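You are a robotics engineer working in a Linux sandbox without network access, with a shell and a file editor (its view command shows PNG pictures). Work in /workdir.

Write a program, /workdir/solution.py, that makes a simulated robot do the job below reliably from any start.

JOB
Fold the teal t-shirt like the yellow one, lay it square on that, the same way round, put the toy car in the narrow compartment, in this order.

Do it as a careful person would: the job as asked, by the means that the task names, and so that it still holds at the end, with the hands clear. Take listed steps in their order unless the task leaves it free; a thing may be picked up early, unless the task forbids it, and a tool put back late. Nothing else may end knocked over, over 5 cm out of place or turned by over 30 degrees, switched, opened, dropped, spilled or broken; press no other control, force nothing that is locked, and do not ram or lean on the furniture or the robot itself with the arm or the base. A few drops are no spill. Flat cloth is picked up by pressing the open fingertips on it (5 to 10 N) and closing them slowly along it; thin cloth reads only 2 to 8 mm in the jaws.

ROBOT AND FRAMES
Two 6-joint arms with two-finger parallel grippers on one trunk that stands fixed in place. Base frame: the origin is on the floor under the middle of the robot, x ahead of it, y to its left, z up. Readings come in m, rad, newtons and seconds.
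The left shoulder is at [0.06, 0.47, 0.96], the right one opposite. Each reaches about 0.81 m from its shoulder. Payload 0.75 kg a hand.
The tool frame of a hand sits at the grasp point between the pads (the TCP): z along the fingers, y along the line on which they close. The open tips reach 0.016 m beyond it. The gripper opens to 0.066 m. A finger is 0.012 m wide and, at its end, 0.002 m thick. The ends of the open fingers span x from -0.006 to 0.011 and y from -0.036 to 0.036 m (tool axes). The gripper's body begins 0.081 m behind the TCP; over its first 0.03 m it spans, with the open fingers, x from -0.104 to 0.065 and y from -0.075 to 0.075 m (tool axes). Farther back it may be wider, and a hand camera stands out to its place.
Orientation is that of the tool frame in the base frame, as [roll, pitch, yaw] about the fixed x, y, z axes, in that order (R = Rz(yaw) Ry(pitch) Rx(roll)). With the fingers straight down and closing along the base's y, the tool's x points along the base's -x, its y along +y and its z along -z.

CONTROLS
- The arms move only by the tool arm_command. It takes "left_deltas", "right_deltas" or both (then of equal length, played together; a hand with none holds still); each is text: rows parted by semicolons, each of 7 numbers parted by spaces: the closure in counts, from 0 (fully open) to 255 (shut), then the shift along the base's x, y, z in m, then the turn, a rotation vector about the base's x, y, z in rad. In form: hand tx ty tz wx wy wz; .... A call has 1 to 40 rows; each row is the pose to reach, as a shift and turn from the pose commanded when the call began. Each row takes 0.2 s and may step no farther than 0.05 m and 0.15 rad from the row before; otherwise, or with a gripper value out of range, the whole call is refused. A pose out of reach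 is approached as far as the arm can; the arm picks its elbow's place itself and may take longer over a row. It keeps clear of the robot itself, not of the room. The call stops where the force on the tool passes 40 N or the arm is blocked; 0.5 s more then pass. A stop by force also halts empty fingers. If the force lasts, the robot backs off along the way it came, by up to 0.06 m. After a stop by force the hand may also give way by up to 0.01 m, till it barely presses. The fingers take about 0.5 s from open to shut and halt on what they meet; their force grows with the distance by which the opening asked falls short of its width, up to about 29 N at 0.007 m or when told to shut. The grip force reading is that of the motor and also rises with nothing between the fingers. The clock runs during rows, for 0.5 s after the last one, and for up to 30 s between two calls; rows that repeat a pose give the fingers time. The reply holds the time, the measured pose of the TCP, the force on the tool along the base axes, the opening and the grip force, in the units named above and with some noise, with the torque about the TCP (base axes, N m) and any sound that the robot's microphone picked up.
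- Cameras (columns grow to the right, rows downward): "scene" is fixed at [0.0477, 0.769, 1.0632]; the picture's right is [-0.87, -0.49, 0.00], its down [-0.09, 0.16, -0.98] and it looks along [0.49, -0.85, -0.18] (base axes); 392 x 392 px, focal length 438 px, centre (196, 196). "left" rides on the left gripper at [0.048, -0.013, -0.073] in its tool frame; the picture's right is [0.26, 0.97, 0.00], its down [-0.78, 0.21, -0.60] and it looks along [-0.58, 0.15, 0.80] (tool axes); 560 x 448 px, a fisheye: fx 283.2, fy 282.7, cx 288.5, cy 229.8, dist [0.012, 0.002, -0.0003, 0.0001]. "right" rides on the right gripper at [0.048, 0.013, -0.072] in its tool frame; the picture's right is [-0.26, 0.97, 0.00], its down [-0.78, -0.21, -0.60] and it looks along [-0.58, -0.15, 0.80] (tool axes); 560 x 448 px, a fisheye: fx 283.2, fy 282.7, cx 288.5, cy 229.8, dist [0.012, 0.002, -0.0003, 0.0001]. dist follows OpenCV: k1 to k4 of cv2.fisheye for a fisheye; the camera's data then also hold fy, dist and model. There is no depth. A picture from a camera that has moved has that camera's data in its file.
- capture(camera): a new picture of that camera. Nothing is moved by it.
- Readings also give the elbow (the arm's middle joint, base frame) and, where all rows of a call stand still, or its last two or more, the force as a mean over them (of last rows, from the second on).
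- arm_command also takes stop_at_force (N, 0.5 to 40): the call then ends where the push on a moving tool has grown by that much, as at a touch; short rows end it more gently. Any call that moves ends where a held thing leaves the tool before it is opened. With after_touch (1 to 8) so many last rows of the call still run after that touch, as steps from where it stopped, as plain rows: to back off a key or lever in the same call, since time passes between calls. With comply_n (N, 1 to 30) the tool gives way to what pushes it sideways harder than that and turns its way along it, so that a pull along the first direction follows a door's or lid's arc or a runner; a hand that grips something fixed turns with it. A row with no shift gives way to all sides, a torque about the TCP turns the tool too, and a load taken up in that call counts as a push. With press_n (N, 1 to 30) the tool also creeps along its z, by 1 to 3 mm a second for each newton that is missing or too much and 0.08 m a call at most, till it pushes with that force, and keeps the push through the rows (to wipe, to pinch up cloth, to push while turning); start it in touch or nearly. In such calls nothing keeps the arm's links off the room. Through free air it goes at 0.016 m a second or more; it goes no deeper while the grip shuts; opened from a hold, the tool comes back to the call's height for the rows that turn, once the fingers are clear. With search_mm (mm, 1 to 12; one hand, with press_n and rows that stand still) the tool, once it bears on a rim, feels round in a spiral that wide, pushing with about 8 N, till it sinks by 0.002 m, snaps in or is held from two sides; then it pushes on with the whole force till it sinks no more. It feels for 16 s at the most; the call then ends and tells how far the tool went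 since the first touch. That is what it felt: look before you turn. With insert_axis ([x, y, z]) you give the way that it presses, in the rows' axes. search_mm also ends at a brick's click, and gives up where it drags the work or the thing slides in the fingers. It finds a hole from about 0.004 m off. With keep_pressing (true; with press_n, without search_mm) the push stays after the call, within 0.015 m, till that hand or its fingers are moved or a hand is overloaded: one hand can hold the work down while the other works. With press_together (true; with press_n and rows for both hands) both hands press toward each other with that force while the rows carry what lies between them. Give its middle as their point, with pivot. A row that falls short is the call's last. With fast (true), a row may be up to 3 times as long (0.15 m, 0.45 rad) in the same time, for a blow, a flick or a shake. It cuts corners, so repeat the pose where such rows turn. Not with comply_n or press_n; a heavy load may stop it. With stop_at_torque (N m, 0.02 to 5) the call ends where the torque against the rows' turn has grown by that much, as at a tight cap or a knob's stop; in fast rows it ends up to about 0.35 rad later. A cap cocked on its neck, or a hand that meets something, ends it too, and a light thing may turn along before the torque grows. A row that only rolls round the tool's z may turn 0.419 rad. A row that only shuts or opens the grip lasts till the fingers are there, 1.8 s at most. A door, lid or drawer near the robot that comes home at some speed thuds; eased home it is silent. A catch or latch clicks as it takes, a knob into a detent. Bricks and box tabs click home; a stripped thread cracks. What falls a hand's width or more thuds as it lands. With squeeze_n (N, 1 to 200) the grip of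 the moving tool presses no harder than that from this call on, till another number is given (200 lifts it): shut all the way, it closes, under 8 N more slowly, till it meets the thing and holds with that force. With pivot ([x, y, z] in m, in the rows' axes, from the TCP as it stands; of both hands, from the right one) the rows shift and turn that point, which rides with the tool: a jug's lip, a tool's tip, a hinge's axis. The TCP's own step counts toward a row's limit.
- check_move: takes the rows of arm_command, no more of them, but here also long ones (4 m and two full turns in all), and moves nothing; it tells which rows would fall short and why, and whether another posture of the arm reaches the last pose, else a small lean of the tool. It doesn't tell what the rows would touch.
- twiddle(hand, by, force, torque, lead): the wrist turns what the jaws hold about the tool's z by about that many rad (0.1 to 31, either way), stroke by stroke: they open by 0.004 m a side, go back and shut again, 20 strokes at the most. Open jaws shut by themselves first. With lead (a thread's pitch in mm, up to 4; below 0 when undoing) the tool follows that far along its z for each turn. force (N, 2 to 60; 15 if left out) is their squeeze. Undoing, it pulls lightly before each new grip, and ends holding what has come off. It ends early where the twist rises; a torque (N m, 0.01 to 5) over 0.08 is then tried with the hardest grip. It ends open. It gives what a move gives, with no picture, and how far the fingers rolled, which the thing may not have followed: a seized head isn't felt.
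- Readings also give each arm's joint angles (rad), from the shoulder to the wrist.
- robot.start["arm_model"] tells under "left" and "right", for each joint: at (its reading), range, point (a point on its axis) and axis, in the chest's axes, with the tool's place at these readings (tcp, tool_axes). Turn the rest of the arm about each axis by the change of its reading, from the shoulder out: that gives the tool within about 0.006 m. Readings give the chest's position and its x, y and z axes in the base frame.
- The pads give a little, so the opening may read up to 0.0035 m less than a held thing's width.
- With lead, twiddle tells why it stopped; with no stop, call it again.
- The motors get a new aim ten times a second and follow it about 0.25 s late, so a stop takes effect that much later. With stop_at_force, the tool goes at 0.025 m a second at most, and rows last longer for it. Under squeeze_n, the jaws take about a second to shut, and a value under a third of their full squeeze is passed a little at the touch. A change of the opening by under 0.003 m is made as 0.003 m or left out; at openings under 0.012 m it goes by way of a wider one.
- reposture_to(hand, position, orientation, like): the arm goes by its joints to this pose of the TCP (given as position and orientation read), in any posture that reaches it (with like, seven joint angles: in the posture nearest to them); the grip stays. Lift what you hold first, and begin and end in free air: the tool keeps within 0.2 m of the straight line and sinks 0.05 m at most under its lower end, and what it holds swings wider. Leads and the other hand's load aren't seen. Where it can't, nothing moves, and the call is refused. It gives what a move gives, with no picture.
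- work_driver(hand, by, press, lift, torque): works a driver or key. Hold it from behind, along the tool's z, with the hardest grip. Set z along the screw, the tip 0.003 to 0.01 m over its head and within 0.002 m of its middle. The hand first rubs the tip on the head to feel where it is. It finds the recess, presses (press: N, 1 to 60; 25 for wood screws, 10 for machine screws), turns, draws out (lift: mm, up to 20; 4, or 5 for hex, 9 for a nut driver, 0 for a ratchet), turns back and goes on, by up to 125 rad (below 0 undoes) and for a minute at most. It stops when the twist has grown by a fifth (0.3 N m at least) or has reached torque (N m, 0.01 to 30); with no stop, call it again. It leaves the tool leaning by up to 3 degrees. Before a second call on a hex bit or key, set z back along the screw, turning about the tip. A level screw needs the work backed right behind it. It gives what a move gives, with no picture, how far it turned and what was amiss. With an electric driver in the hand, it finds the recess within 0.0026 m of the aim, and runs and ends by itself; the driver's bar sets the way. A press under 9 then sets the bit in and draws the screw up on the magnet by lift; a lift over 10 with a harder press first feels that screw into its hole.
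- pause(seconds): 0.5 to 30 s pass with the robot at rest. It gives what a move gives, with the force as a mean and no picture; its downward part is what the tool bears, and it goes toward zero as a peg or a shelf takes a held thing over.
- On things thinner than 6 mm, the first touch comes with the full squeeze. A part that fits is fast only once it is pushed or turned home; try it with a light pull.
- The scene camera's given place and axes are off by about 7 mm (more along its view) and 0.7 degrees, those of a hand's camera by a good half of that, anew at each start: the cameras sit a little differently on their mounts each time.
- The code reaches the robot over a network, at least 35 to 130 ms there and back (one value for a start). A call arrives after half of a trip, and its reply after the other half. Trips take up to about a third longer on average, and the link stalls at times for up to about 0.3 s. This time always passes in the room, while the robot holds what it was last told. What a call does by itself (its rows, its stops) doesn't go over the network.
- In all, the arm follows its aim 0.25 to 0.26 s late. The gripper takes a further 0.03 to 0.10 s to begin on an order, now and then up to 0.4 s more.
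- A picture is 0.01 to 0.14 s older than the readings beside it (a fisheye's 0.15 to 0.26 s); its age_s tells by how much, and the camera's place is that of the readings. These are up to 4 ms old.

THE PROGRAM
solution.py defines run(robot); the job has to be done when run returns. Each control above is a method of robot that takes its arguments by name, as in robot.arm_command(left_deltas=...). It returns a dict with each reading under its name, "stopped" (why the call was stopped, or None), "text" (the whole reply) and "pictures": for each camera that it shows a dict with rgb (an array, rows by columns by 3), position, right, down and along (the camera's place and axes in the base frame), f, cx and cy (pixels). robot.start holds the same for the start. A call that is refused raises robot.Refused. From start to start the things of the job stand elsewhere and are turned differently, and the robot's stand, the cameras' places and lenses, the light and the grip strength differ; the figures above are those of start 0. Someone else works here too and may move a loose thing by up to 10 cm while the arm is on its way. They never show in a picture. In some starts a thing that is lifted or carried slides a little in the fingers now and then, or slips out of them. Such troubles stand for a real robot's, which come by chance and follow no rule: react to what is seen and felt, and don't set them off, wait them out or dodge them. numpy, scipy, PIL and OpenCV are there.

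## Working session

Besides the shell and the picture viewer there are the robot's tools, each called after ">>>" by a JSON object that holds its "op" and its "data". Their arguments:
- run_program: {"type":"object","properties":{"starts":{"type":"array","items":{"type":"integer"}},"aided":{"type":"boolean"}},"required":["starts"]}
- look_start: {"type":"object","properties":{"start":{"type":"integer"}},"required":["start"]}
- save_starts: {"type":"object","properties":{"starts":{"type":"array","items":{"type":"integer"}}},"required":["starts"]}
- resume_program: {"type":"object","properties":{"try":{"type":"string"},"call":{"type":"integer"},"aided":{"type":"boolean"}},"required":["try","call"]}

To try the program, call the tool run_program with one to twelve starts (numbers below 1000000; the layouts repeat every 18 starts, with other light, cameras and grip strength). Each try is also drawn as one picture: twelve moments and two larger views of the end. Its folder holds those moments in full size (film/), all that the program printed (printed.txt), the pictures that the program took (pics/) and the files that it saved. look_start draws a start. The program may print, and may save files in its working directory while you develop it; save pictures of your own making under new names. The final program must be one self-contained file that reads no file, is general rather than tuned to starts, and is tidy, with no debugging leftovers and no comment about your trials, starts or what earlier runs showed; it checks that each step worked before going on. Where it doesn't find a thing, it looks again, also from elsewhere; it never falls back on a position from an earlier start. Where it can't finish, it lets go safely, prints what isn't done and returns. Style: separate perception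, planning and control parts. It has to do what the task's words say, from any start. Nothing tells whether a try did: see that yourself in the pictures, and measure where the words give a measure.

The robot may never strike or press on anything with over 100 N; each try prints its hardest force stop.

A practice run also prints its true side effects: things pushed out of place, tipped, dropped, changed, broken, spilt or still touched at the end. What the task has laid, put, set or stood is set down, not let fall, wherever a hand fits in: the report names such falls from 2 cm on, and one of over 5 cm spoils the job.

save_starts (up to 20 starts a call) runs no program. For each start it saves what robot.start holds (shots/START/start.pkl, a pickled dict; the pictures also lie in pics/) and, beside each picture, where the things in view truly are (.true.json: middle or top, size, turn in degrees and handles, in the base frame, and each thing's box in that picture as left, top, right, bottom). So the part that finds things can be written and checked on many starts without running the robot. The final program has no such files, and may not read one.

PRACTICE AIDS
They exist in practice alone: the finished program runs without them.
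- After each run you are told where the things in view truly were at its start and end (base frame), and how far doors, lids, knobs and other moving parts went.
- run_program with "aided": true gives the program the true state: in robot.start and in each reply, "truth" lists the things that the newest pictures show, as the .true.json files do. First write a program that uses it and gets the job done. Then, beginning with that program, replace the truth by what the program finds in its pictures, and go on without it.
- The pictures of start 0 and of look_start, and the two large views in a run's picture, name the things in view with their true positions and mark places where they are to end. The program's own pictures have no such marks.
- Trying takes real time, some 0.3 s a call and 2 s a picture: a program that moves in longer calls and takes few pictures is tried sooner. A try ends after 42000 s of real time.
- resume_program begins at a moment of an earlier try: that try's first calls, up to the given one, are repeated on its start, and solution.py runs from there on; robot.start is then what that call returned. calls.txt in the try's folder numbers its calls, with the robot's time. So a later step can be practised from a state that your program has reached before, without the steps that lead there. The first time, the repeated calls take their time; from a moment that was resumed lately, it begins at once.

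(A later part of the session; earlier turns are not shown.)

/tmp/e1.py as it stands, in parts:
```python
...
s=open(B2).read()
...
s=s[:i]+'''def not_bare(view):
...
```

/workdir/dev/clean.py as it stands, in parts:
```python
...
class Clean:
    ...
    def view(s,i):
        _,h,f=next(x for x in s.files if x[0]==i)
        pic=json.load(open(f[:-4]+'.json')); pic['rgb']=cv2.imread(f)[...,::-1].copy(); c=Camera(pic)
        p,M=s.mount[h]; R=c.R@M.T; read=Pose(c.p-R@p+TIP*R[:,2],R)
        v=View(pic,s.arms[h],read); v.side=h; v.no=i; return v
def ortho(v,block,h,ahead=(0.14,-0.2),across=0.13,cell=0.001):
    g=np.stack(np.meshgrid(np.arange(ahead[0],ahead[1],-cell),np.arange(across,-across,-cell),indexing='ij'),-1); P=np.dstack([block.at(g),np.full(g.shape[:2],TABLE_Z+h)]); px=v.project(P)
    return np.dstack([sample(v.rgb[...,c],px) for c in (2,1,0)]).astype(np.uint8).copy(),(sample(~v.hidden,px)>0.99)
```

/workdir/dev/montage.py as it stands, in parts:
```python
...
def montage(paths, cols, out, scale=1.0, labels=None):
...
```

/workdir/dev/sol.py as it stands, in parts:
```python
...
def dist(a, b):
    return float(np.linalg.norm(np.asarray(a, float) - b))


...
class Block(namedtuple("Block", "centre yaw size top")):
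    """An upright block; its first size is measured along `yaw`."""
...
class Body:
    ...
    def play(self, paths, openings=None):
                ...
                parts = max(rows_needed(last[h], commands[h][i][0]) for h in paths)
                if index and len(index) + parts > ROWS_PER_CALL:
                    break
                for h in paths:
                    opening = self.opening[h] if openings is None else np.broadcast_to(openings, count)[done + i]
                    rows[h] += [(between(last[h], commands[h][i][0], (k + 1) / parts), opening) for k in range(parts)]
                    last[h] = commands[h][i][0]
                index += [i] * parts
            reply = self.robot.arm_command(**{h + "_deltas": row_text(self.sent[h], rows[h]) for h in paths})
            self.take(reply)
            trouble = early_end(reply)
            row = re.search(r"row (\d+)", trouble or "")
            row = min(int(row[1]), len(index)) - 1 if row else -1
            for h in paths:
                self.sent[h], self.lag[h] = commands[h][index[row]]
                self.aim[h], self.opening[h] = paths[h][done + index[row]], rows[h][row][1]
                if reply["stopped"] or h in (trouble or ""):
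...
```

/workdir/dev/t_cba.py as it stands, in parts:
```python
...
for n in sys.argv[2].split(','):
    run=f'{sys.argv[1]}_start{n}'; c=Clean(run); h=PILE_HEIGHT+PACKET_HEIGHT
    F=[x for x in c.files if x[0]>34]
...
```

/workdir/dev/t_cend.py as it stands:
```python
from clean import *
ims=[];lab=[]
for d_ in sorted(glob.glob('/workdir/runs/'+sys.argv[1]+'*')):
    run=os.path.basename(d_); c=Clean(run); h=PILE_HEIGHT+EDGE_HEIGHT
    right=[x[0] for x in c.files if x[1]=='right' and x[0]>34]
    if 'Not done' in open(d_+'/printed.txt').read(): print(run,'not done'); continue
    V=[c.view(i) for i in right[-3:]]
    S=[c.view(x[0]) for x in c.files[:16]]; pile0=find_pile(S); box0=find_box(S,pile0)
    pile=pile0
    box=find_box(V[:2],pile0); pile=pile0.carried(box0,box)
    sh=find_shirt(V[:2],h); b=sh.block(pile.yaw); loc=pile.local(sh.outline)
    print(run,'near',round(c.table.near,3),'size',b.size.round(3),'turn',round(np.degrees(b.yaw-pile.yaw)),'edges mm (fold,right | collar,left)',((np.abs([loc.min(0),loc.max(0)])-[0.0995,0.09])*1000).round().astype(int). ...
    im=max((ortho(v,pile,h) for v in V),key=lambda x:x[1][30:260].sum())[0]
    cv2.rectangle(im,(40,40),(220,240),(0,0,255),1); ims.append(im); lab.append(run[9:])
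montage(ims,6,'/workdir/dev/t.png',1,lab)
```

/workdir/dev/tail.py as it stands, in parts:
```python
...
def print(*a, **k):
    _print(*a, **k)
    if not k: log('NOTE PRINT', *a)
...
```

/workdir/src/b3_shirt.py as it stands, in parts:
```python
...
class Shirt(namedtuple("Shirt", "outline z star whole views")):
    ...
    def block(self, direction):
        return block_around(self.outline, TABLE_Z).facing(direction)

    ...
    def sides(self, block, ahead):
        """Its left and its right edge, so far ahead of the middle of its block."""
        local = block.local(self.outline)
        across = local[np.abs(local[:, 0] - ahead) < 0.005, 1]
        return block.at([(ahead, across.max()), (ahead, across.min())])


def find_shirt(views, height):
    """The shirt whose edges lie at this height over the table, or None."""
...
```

```bash
cd /workdir/dev; sed -i 's/h=PILE_HEIGHT+PACKET_HEIGHT/h=PILE_HEIGHT+EDGE_HEIGHT/' t_cend.py; timeout 500 python3 t_cend.py 080_
```

```text
080_start224 near 0.336 size [0.19  0.188] turn 7 edges mm (fold,right | collar,left) [[-4, 2], [2, 14]] star [-0.012  0.004] out 0.004 crease 0
080_start225 near 0.287 size [0.2  0.19] turn 2 edges mm (fold,right | collar,left) [[-2, 6], [1, 6]] star [-0.017 -0.004] out 0.003 crease 0
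080_start226 near 0.333 size [0.186 0.189] turn 3 edges mm (fold,right | collar,left) [[-16, -3], [8, 14]] star [-0.007  0.006] out 0.003 crease 0
080_start227 near 0.381 size [0.18 0.18] turn 4 edges mm (fold,right | collar,left) [[-16, 1], [1, 4]] star [-0.019  0.003] out 0.003 crease 0
080_start228 near 0.231 size [0.192 0.183] turn -2 edges mm (fold,right | collar,left) [[-9, -5], [2, 10]] star [-0.011 -0.01 ] out 0.002 crease 0
080_start229 near 0.332 size [0.208 0.201] turn -1 edges mm (fold,right | collar,left) [[10, 6], [0, 15]] star [-0.027 -0.002] out 0.003 crease 0
080_start230 near 0.228 size [0.186 0.181] turn -5 edges mm (fold,right | collar,left) [[-11, 11], [3, -9]] star [-0.014 -0.003] out 0.004 crease 0
080_start231 not done
080_start232 near 0.233 size [0.198 0.191] turn 1 edges mm (fold,right | collar,left) [[-1, -8], [1, 18]] star [-0.01   0.007] out 0.003 crease 0
080_start233 near 0.275 size [0.206 0.16 ] turn 4 edges mm (fold,right | collar,left) [[-1, -9], [10, -11]] star [-0.01   0.003] out 0.006 crease 0
080_start234 near 0.333 size [0.19  0.184] turn -3 edges mm (fold,right | collar,left) [[-10, 2], [3, 4]] star [-0.015  0.003] out 0.002 crease 0
080_start235 near 0.331 size [0.188 0.197] turn -2 edges mm (fold,right | collar,left) [[-18, 10], [8, 6]] star [-0.003 -0.021] out 0.004 crease 0
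```

View /workdir/dev/t.png

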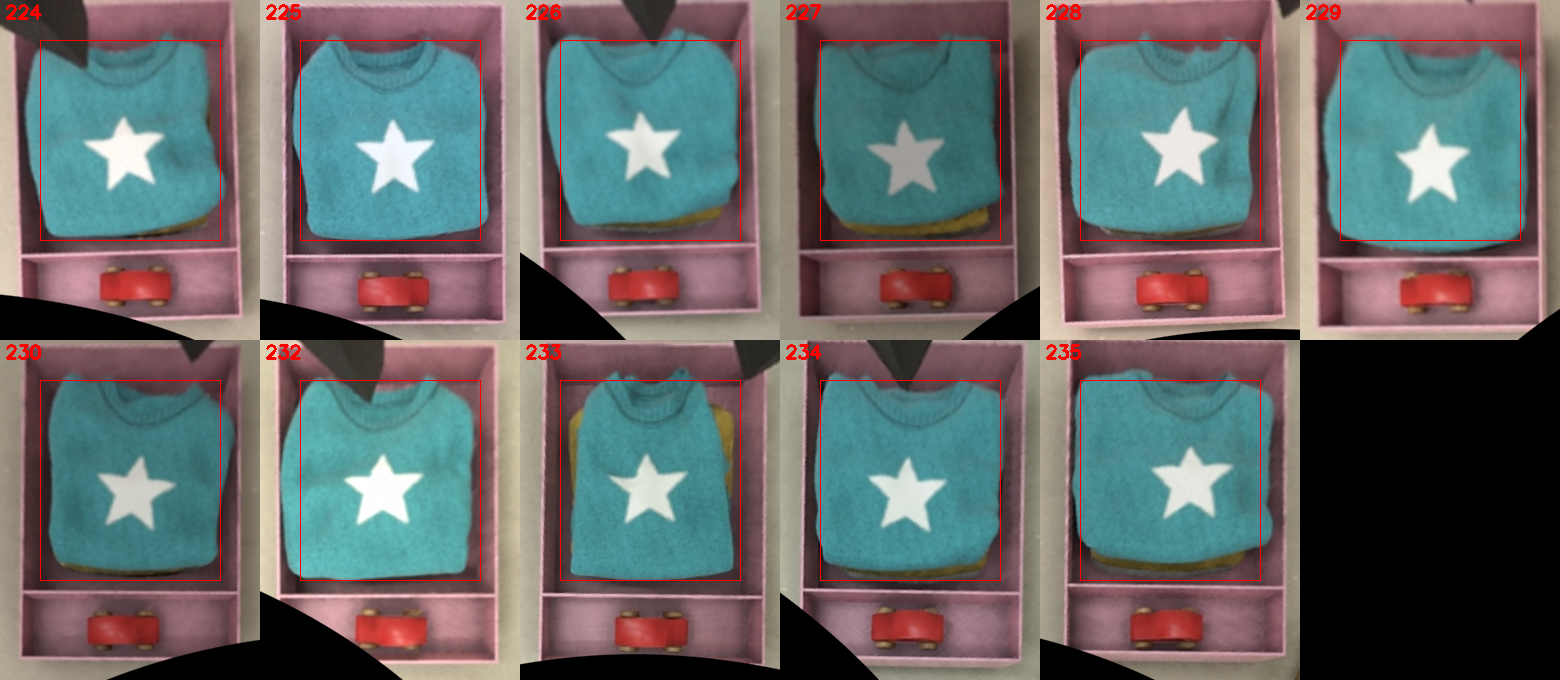

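```bash
cd /workdir/dev; timeout 200 python3 - <<'E'
from clean import *
c=Clean('080_start235'); B=Block(np.array([0.44,-0.48]),0.0,np.array([0.3,0.3]),0.74); ims=[];lab=[]
for x in c.files:
    if x[1]!='right': continue
    v=c.view(x[0]); im,ok=ortho(v,B,0.015,(0.15,-0.15),0.2,0.0015)
    if ok[100:160,150:215].mean()>0.3: ims.append(im); lab.append(str(x[0]))
print(len(ims)); montage(ims[:24],6,'/workdir/dev/t.png',1,lab[:24])
c=Clean('080_start233'); V=[c.view(x[0]) for x in c.files if x[1]=='right'][-3:-1]; s=find_shirt(V,0.057); b=s.block(0.14)
print('233 widths',[round(dist(*s.sides(b,a)),3) for a in (-0.08,-0.04,0,0.04,0.07)])
E
cp t.png t1.png; sed -n '100,200p' ../runs/080_start235/calls.txt | tr '\n' ';' | sed 's/arm_command/A/g'
```

```text
27
233 widths [0.16, 0.157, 0.15, 0.138, 0.123]
100 187.0 s A;101 188.1 s pause;102 188.2 s capture;103 191.7 s A;104 193.2 s A;105 199.9 s A;106 201.3 s A;107 204.4 s A;108 205.5 s pause;109 205.7 s capture;110 207.8 s A;111 209.0 s pause;112 209.1 s capture;113 213.4 s A;114 215.3 s A;115 216.9 s A;116 219.0 s A;117 227.5 s A;118 229.1 s A;119 231.4 s A;120 237.4 s A;121 243.7 s A;122 244.8 s pause;123 244.9 s capture;124 247.1 s A;125 248.2 s pause;126 248.3 s capture;127 250.8 s A;128 253.3 s A;129 254.4 s pause;130 254.6 s capture;131 256.8 s A;132 257.9 s pause;133 258.1 s capture;134 260.8 s A;135 261.9 s pause;136 262.0 s capture;137 264.0 s A;138 265.1 s pause;139 265.3 s capture;140 267.0 s A;141 268.2 s A;142 269.9 s A;143 272.0 s A;144 273.0 s A;145 274.6 s A;146 276.1 s A;147 277.6 s A;148 278.8 s pause;149 278.9 s capture;150 282.4 s A;151 284.4 s A;152 286.2 s A;153 290.5 s A;154 291.6 s A;155 293.0 s A;156 296.0 s A;157 298.7 s A;158 299.9 s pause;159 300.0 s capture;160 302.2 s A;161 303.3 s pause;162 303.4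 s capture;163 306.1 s A;164 307.3 s A;165 308.4 s pause;166 308.6 s capture;167 310.7 s A;168 311.8 s pause;169 311.9 s capture;170 316.3 s A;171 318.2 s A;172 320.4 s A;173 322.7 s A;174 331.4 s A;175 334.0 s A;176 335.6 s A;177 337.9 s A;178 342.7 s A;179 345.4 s A;180 346.5 s pause;181 346.6 s capture;182 348.8 s A;183 349.9 s pause;184 350.1 s capture;185 353.1 s A;186 354.2 s pause;187 354.3 s capture;188 356.9 s A;189 358.1 s pause;190 358.2 s capture;191 360.2 s A;192 361.4 s pause;193 361.5 s capture;194 370.4 s A;195 378.7 s A;196 381.8 s A;197 382.9 s pause;198 383.1 s capture;199 385.2 s A;200 386.3 s pause;
```

View /workdir/dev/t1.png

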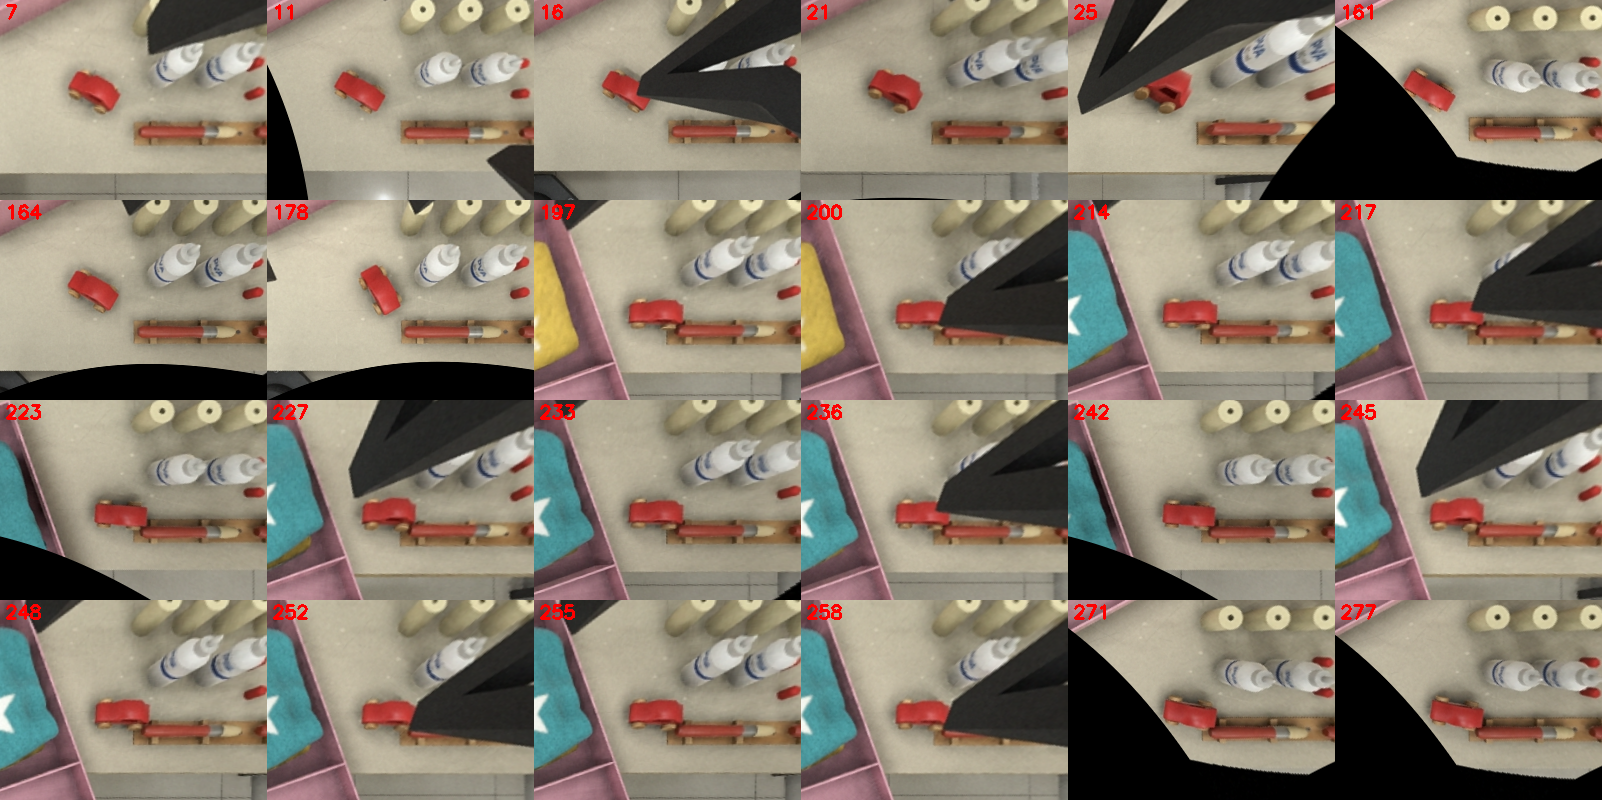

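View /workdir/runs/080_start232/film.png

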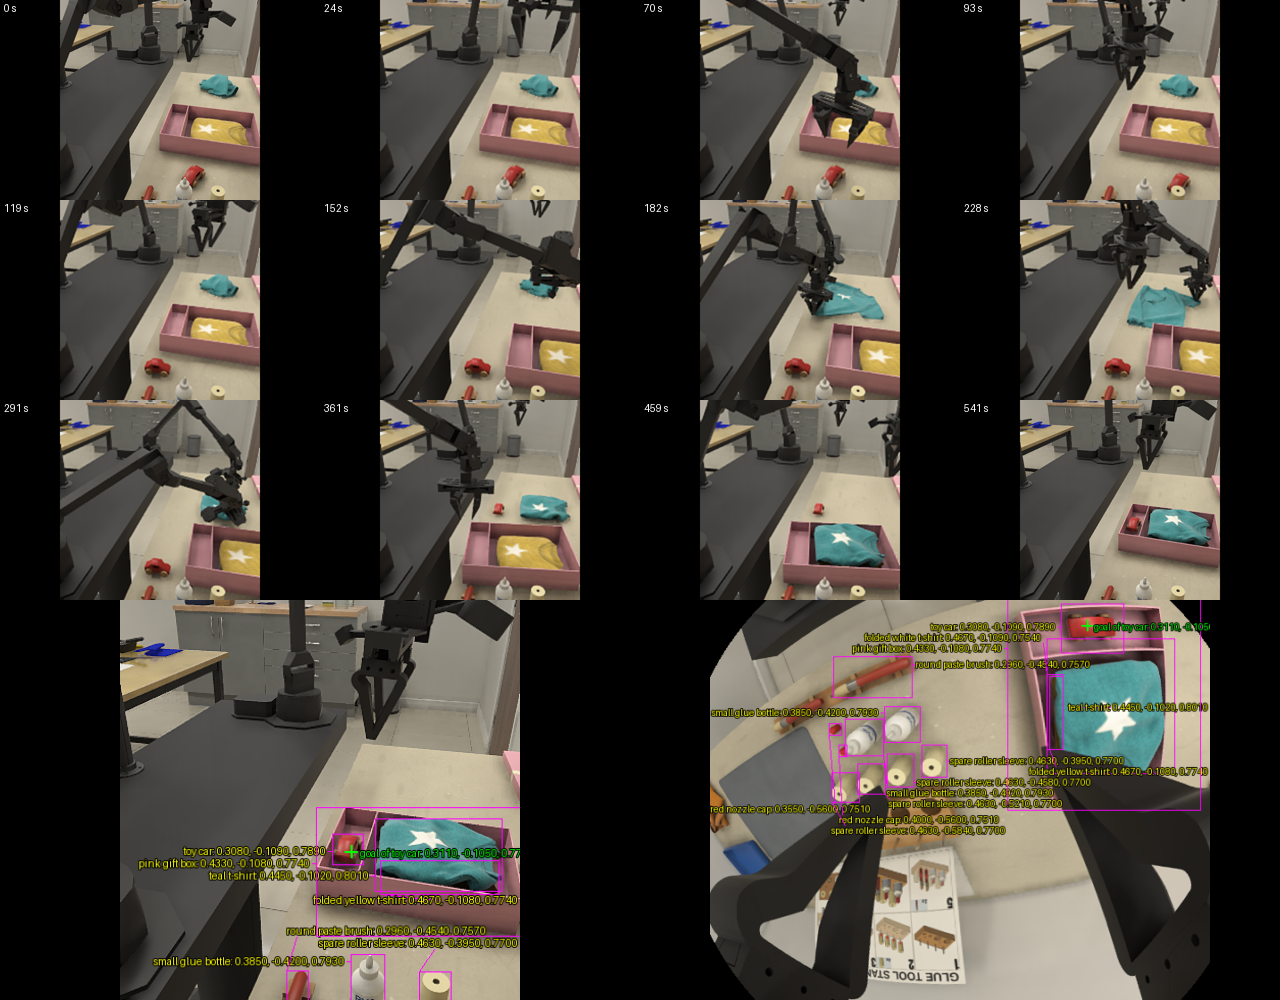

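```bash
cd /workdir/dev; timeout 200 python3 - <<'E'
from clean import *
c=Clean('080_start235'); F=[x for x in c.files if x[1]=='right'][-6:]
montage([cv2.imread(x[2]) for x in F],3,'/workdir/dev/t1.png',0.94,[str(x[0]) for x in F])
E
tail -42 ../runs/080_start235/calls.txt | tr '\n' ';' | sed 's/arm_command/A/g'; cmp ../solution.py ../runs/080_start235/solution.py && echo; echo same-as-run
```

```text
223 415.9 s A;224 417.9 s A;225 419.7 s A;226 424.0 s A;227 425.0 s A;228 426.4 s A;229 429.9 s A;230 431.0 s pause;231 431.1 s capture;232 433.5 s A;233 434.6 s pause;234 434.7 s capture;235 436.9 s A;236 438.0 s pause;237 438.2 s capture;238 440.3 s A;239 441.4 s pause;240 441.6 s capture;241 443.8 s A;242 444.9 s pause;243 445.1 s capture;244 447.2 s A;245 448.4 s pause;246 448.5 s capture;247 450.0 s A;248 451.3 s A;249 452.9 s A;250 456.9 s A;251 458.5 s A;252 459.8 s A;253 461.4 s A;254 465.0 s A;255 466.1 s pause;256 466.2 s capture;257 468.3 s A;258 469.4 s pause;259 469.6 s capture;260 471.8 s A;261 472.9 s pause;262 473.1 s capture;263 474.5 s reposture_to;264 476.5 s reposture_to;
same-as-run
```

View /workdir/dev/t1.png

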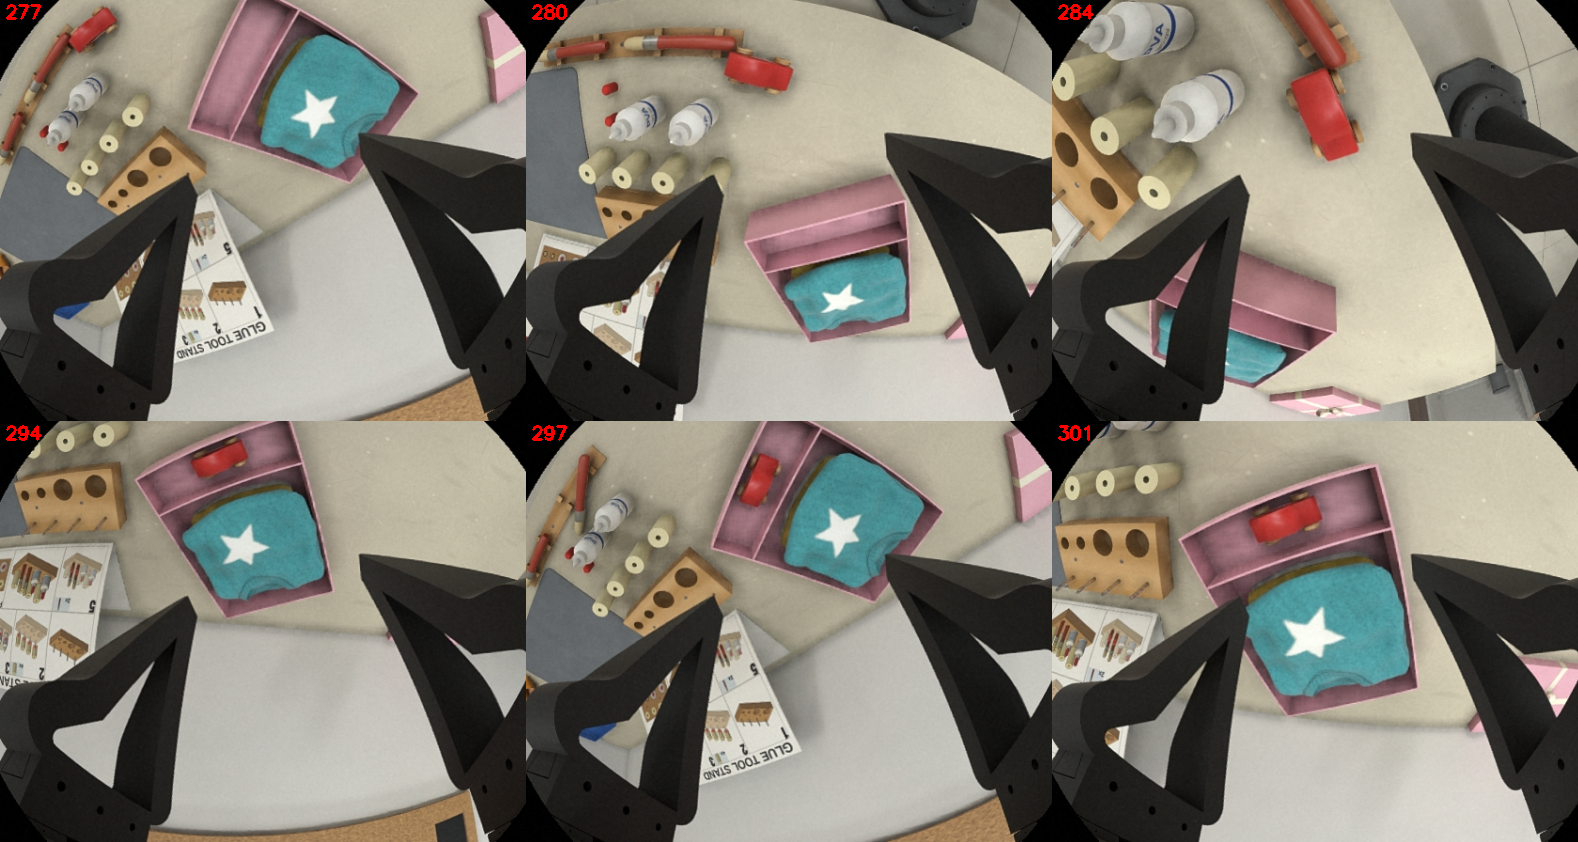

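View /workdir/runs/080_start231/film.png

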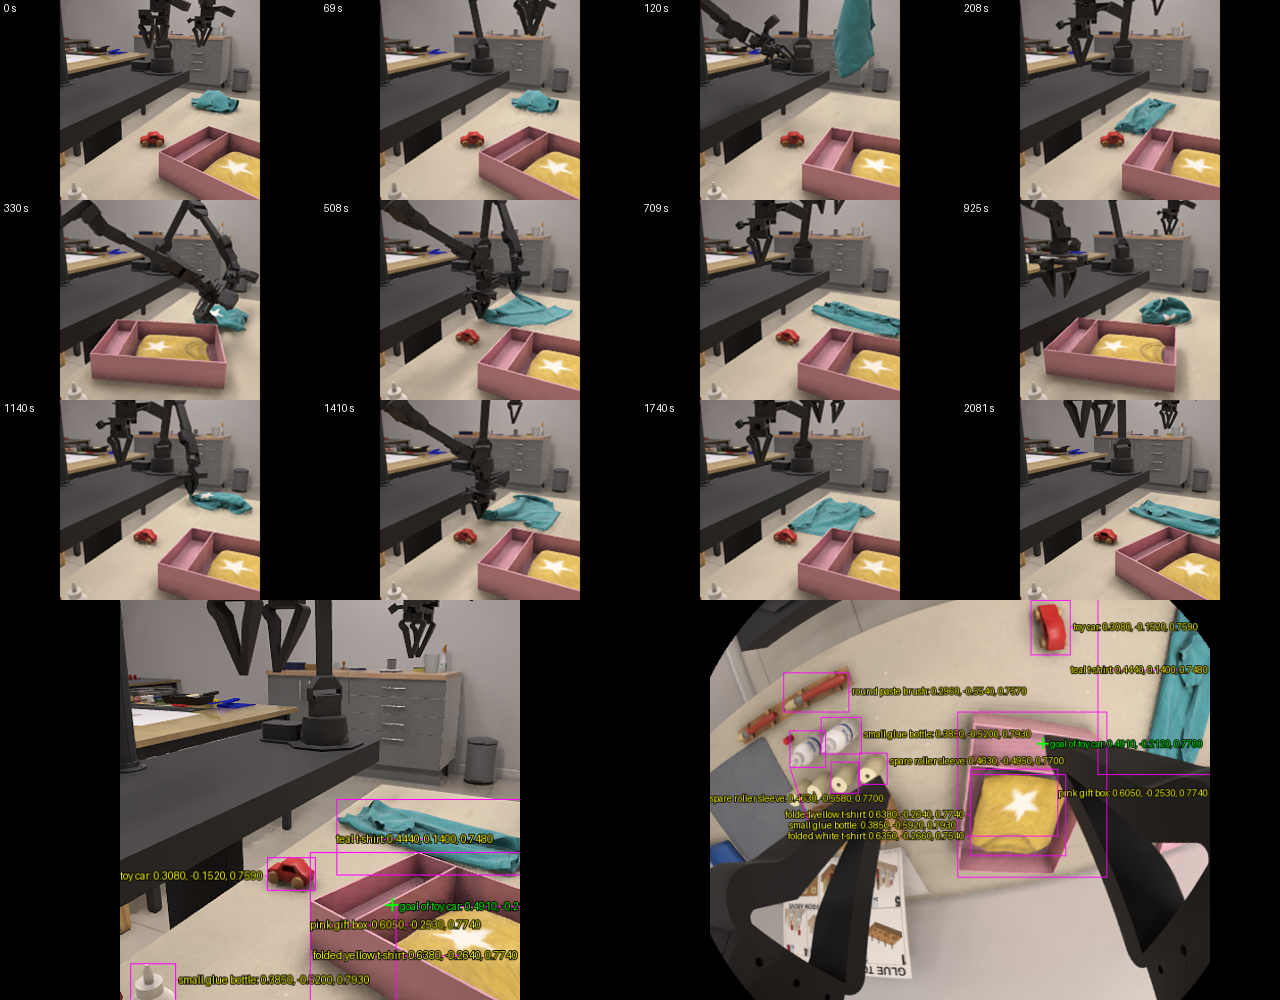

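```bash
cd /workdir; grep -n "MOST_STEPS" solution.py; cmp solution.py runs/080_start231/solution.py && echo identical; cat runs/080_*/printed.txt | cut -c1-75 | sort | uniq -c | sort -rn
```

```text
1587:MOST_STEPS = 40
1609:    def work(self, step, most=MOST_STEPS):
identical
     12 Trouble in spread: the shirt has not come to lie open
     11 The job is done.
      2 Trouble in spread: the right hand lost its hold
      2 Trouble in letting go: it found no way there; nothing moved
      2 Trouble in letting go: an arm is held up: right hand out of reach, approach
      1 Trouble in stow_car: the right hand lost its hold
      1 Trouble in spread: the thing was not caught by its body
      1 Trouble in spread: the left hand lost its hold
      1 Trouble in spread: it found no way there; nothing moved
      1 Trouble in letting go: an arm is held up: stopped in row 19 (right hand): t
      1 Trouble in lay_on_pile: the thing was not caught by its body
      1 Trouble in fold_across: an arm is held up: stopped in row 5 (right hand): t
      1 The shirt is folded anew: its lower half has slid aside
      1 The shirt is folded anew: its collar is off the middle
      1 The shirt is folded anew: it is not of the yellow one's size
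      1 Not done: fold the t-shirt, lay it on the yellow one, put the car in the co
```

```bash
cd /workdir/dev; sed -i 's/^MOST_STEPS = 40$/MOST_STEPS = 60/' ../src/e_task.py; ./build.sh; python3 chk.py; cd ..; diff runs/080_start231/solution.py solution.py; (cd /tmp && python3 -c "
import runpy; ns=runpy.run_path('/workdir/solution.py'); print('loads, run defined:', callable(ns['run']))"); grep -c -i -E "truth|open\(|pickle|debug|trial" solution.py
```

```text
1587c1587
< MOST_STEPS = 40
---
> MOST_STEPS = 60
loads, run defined: True
0
```

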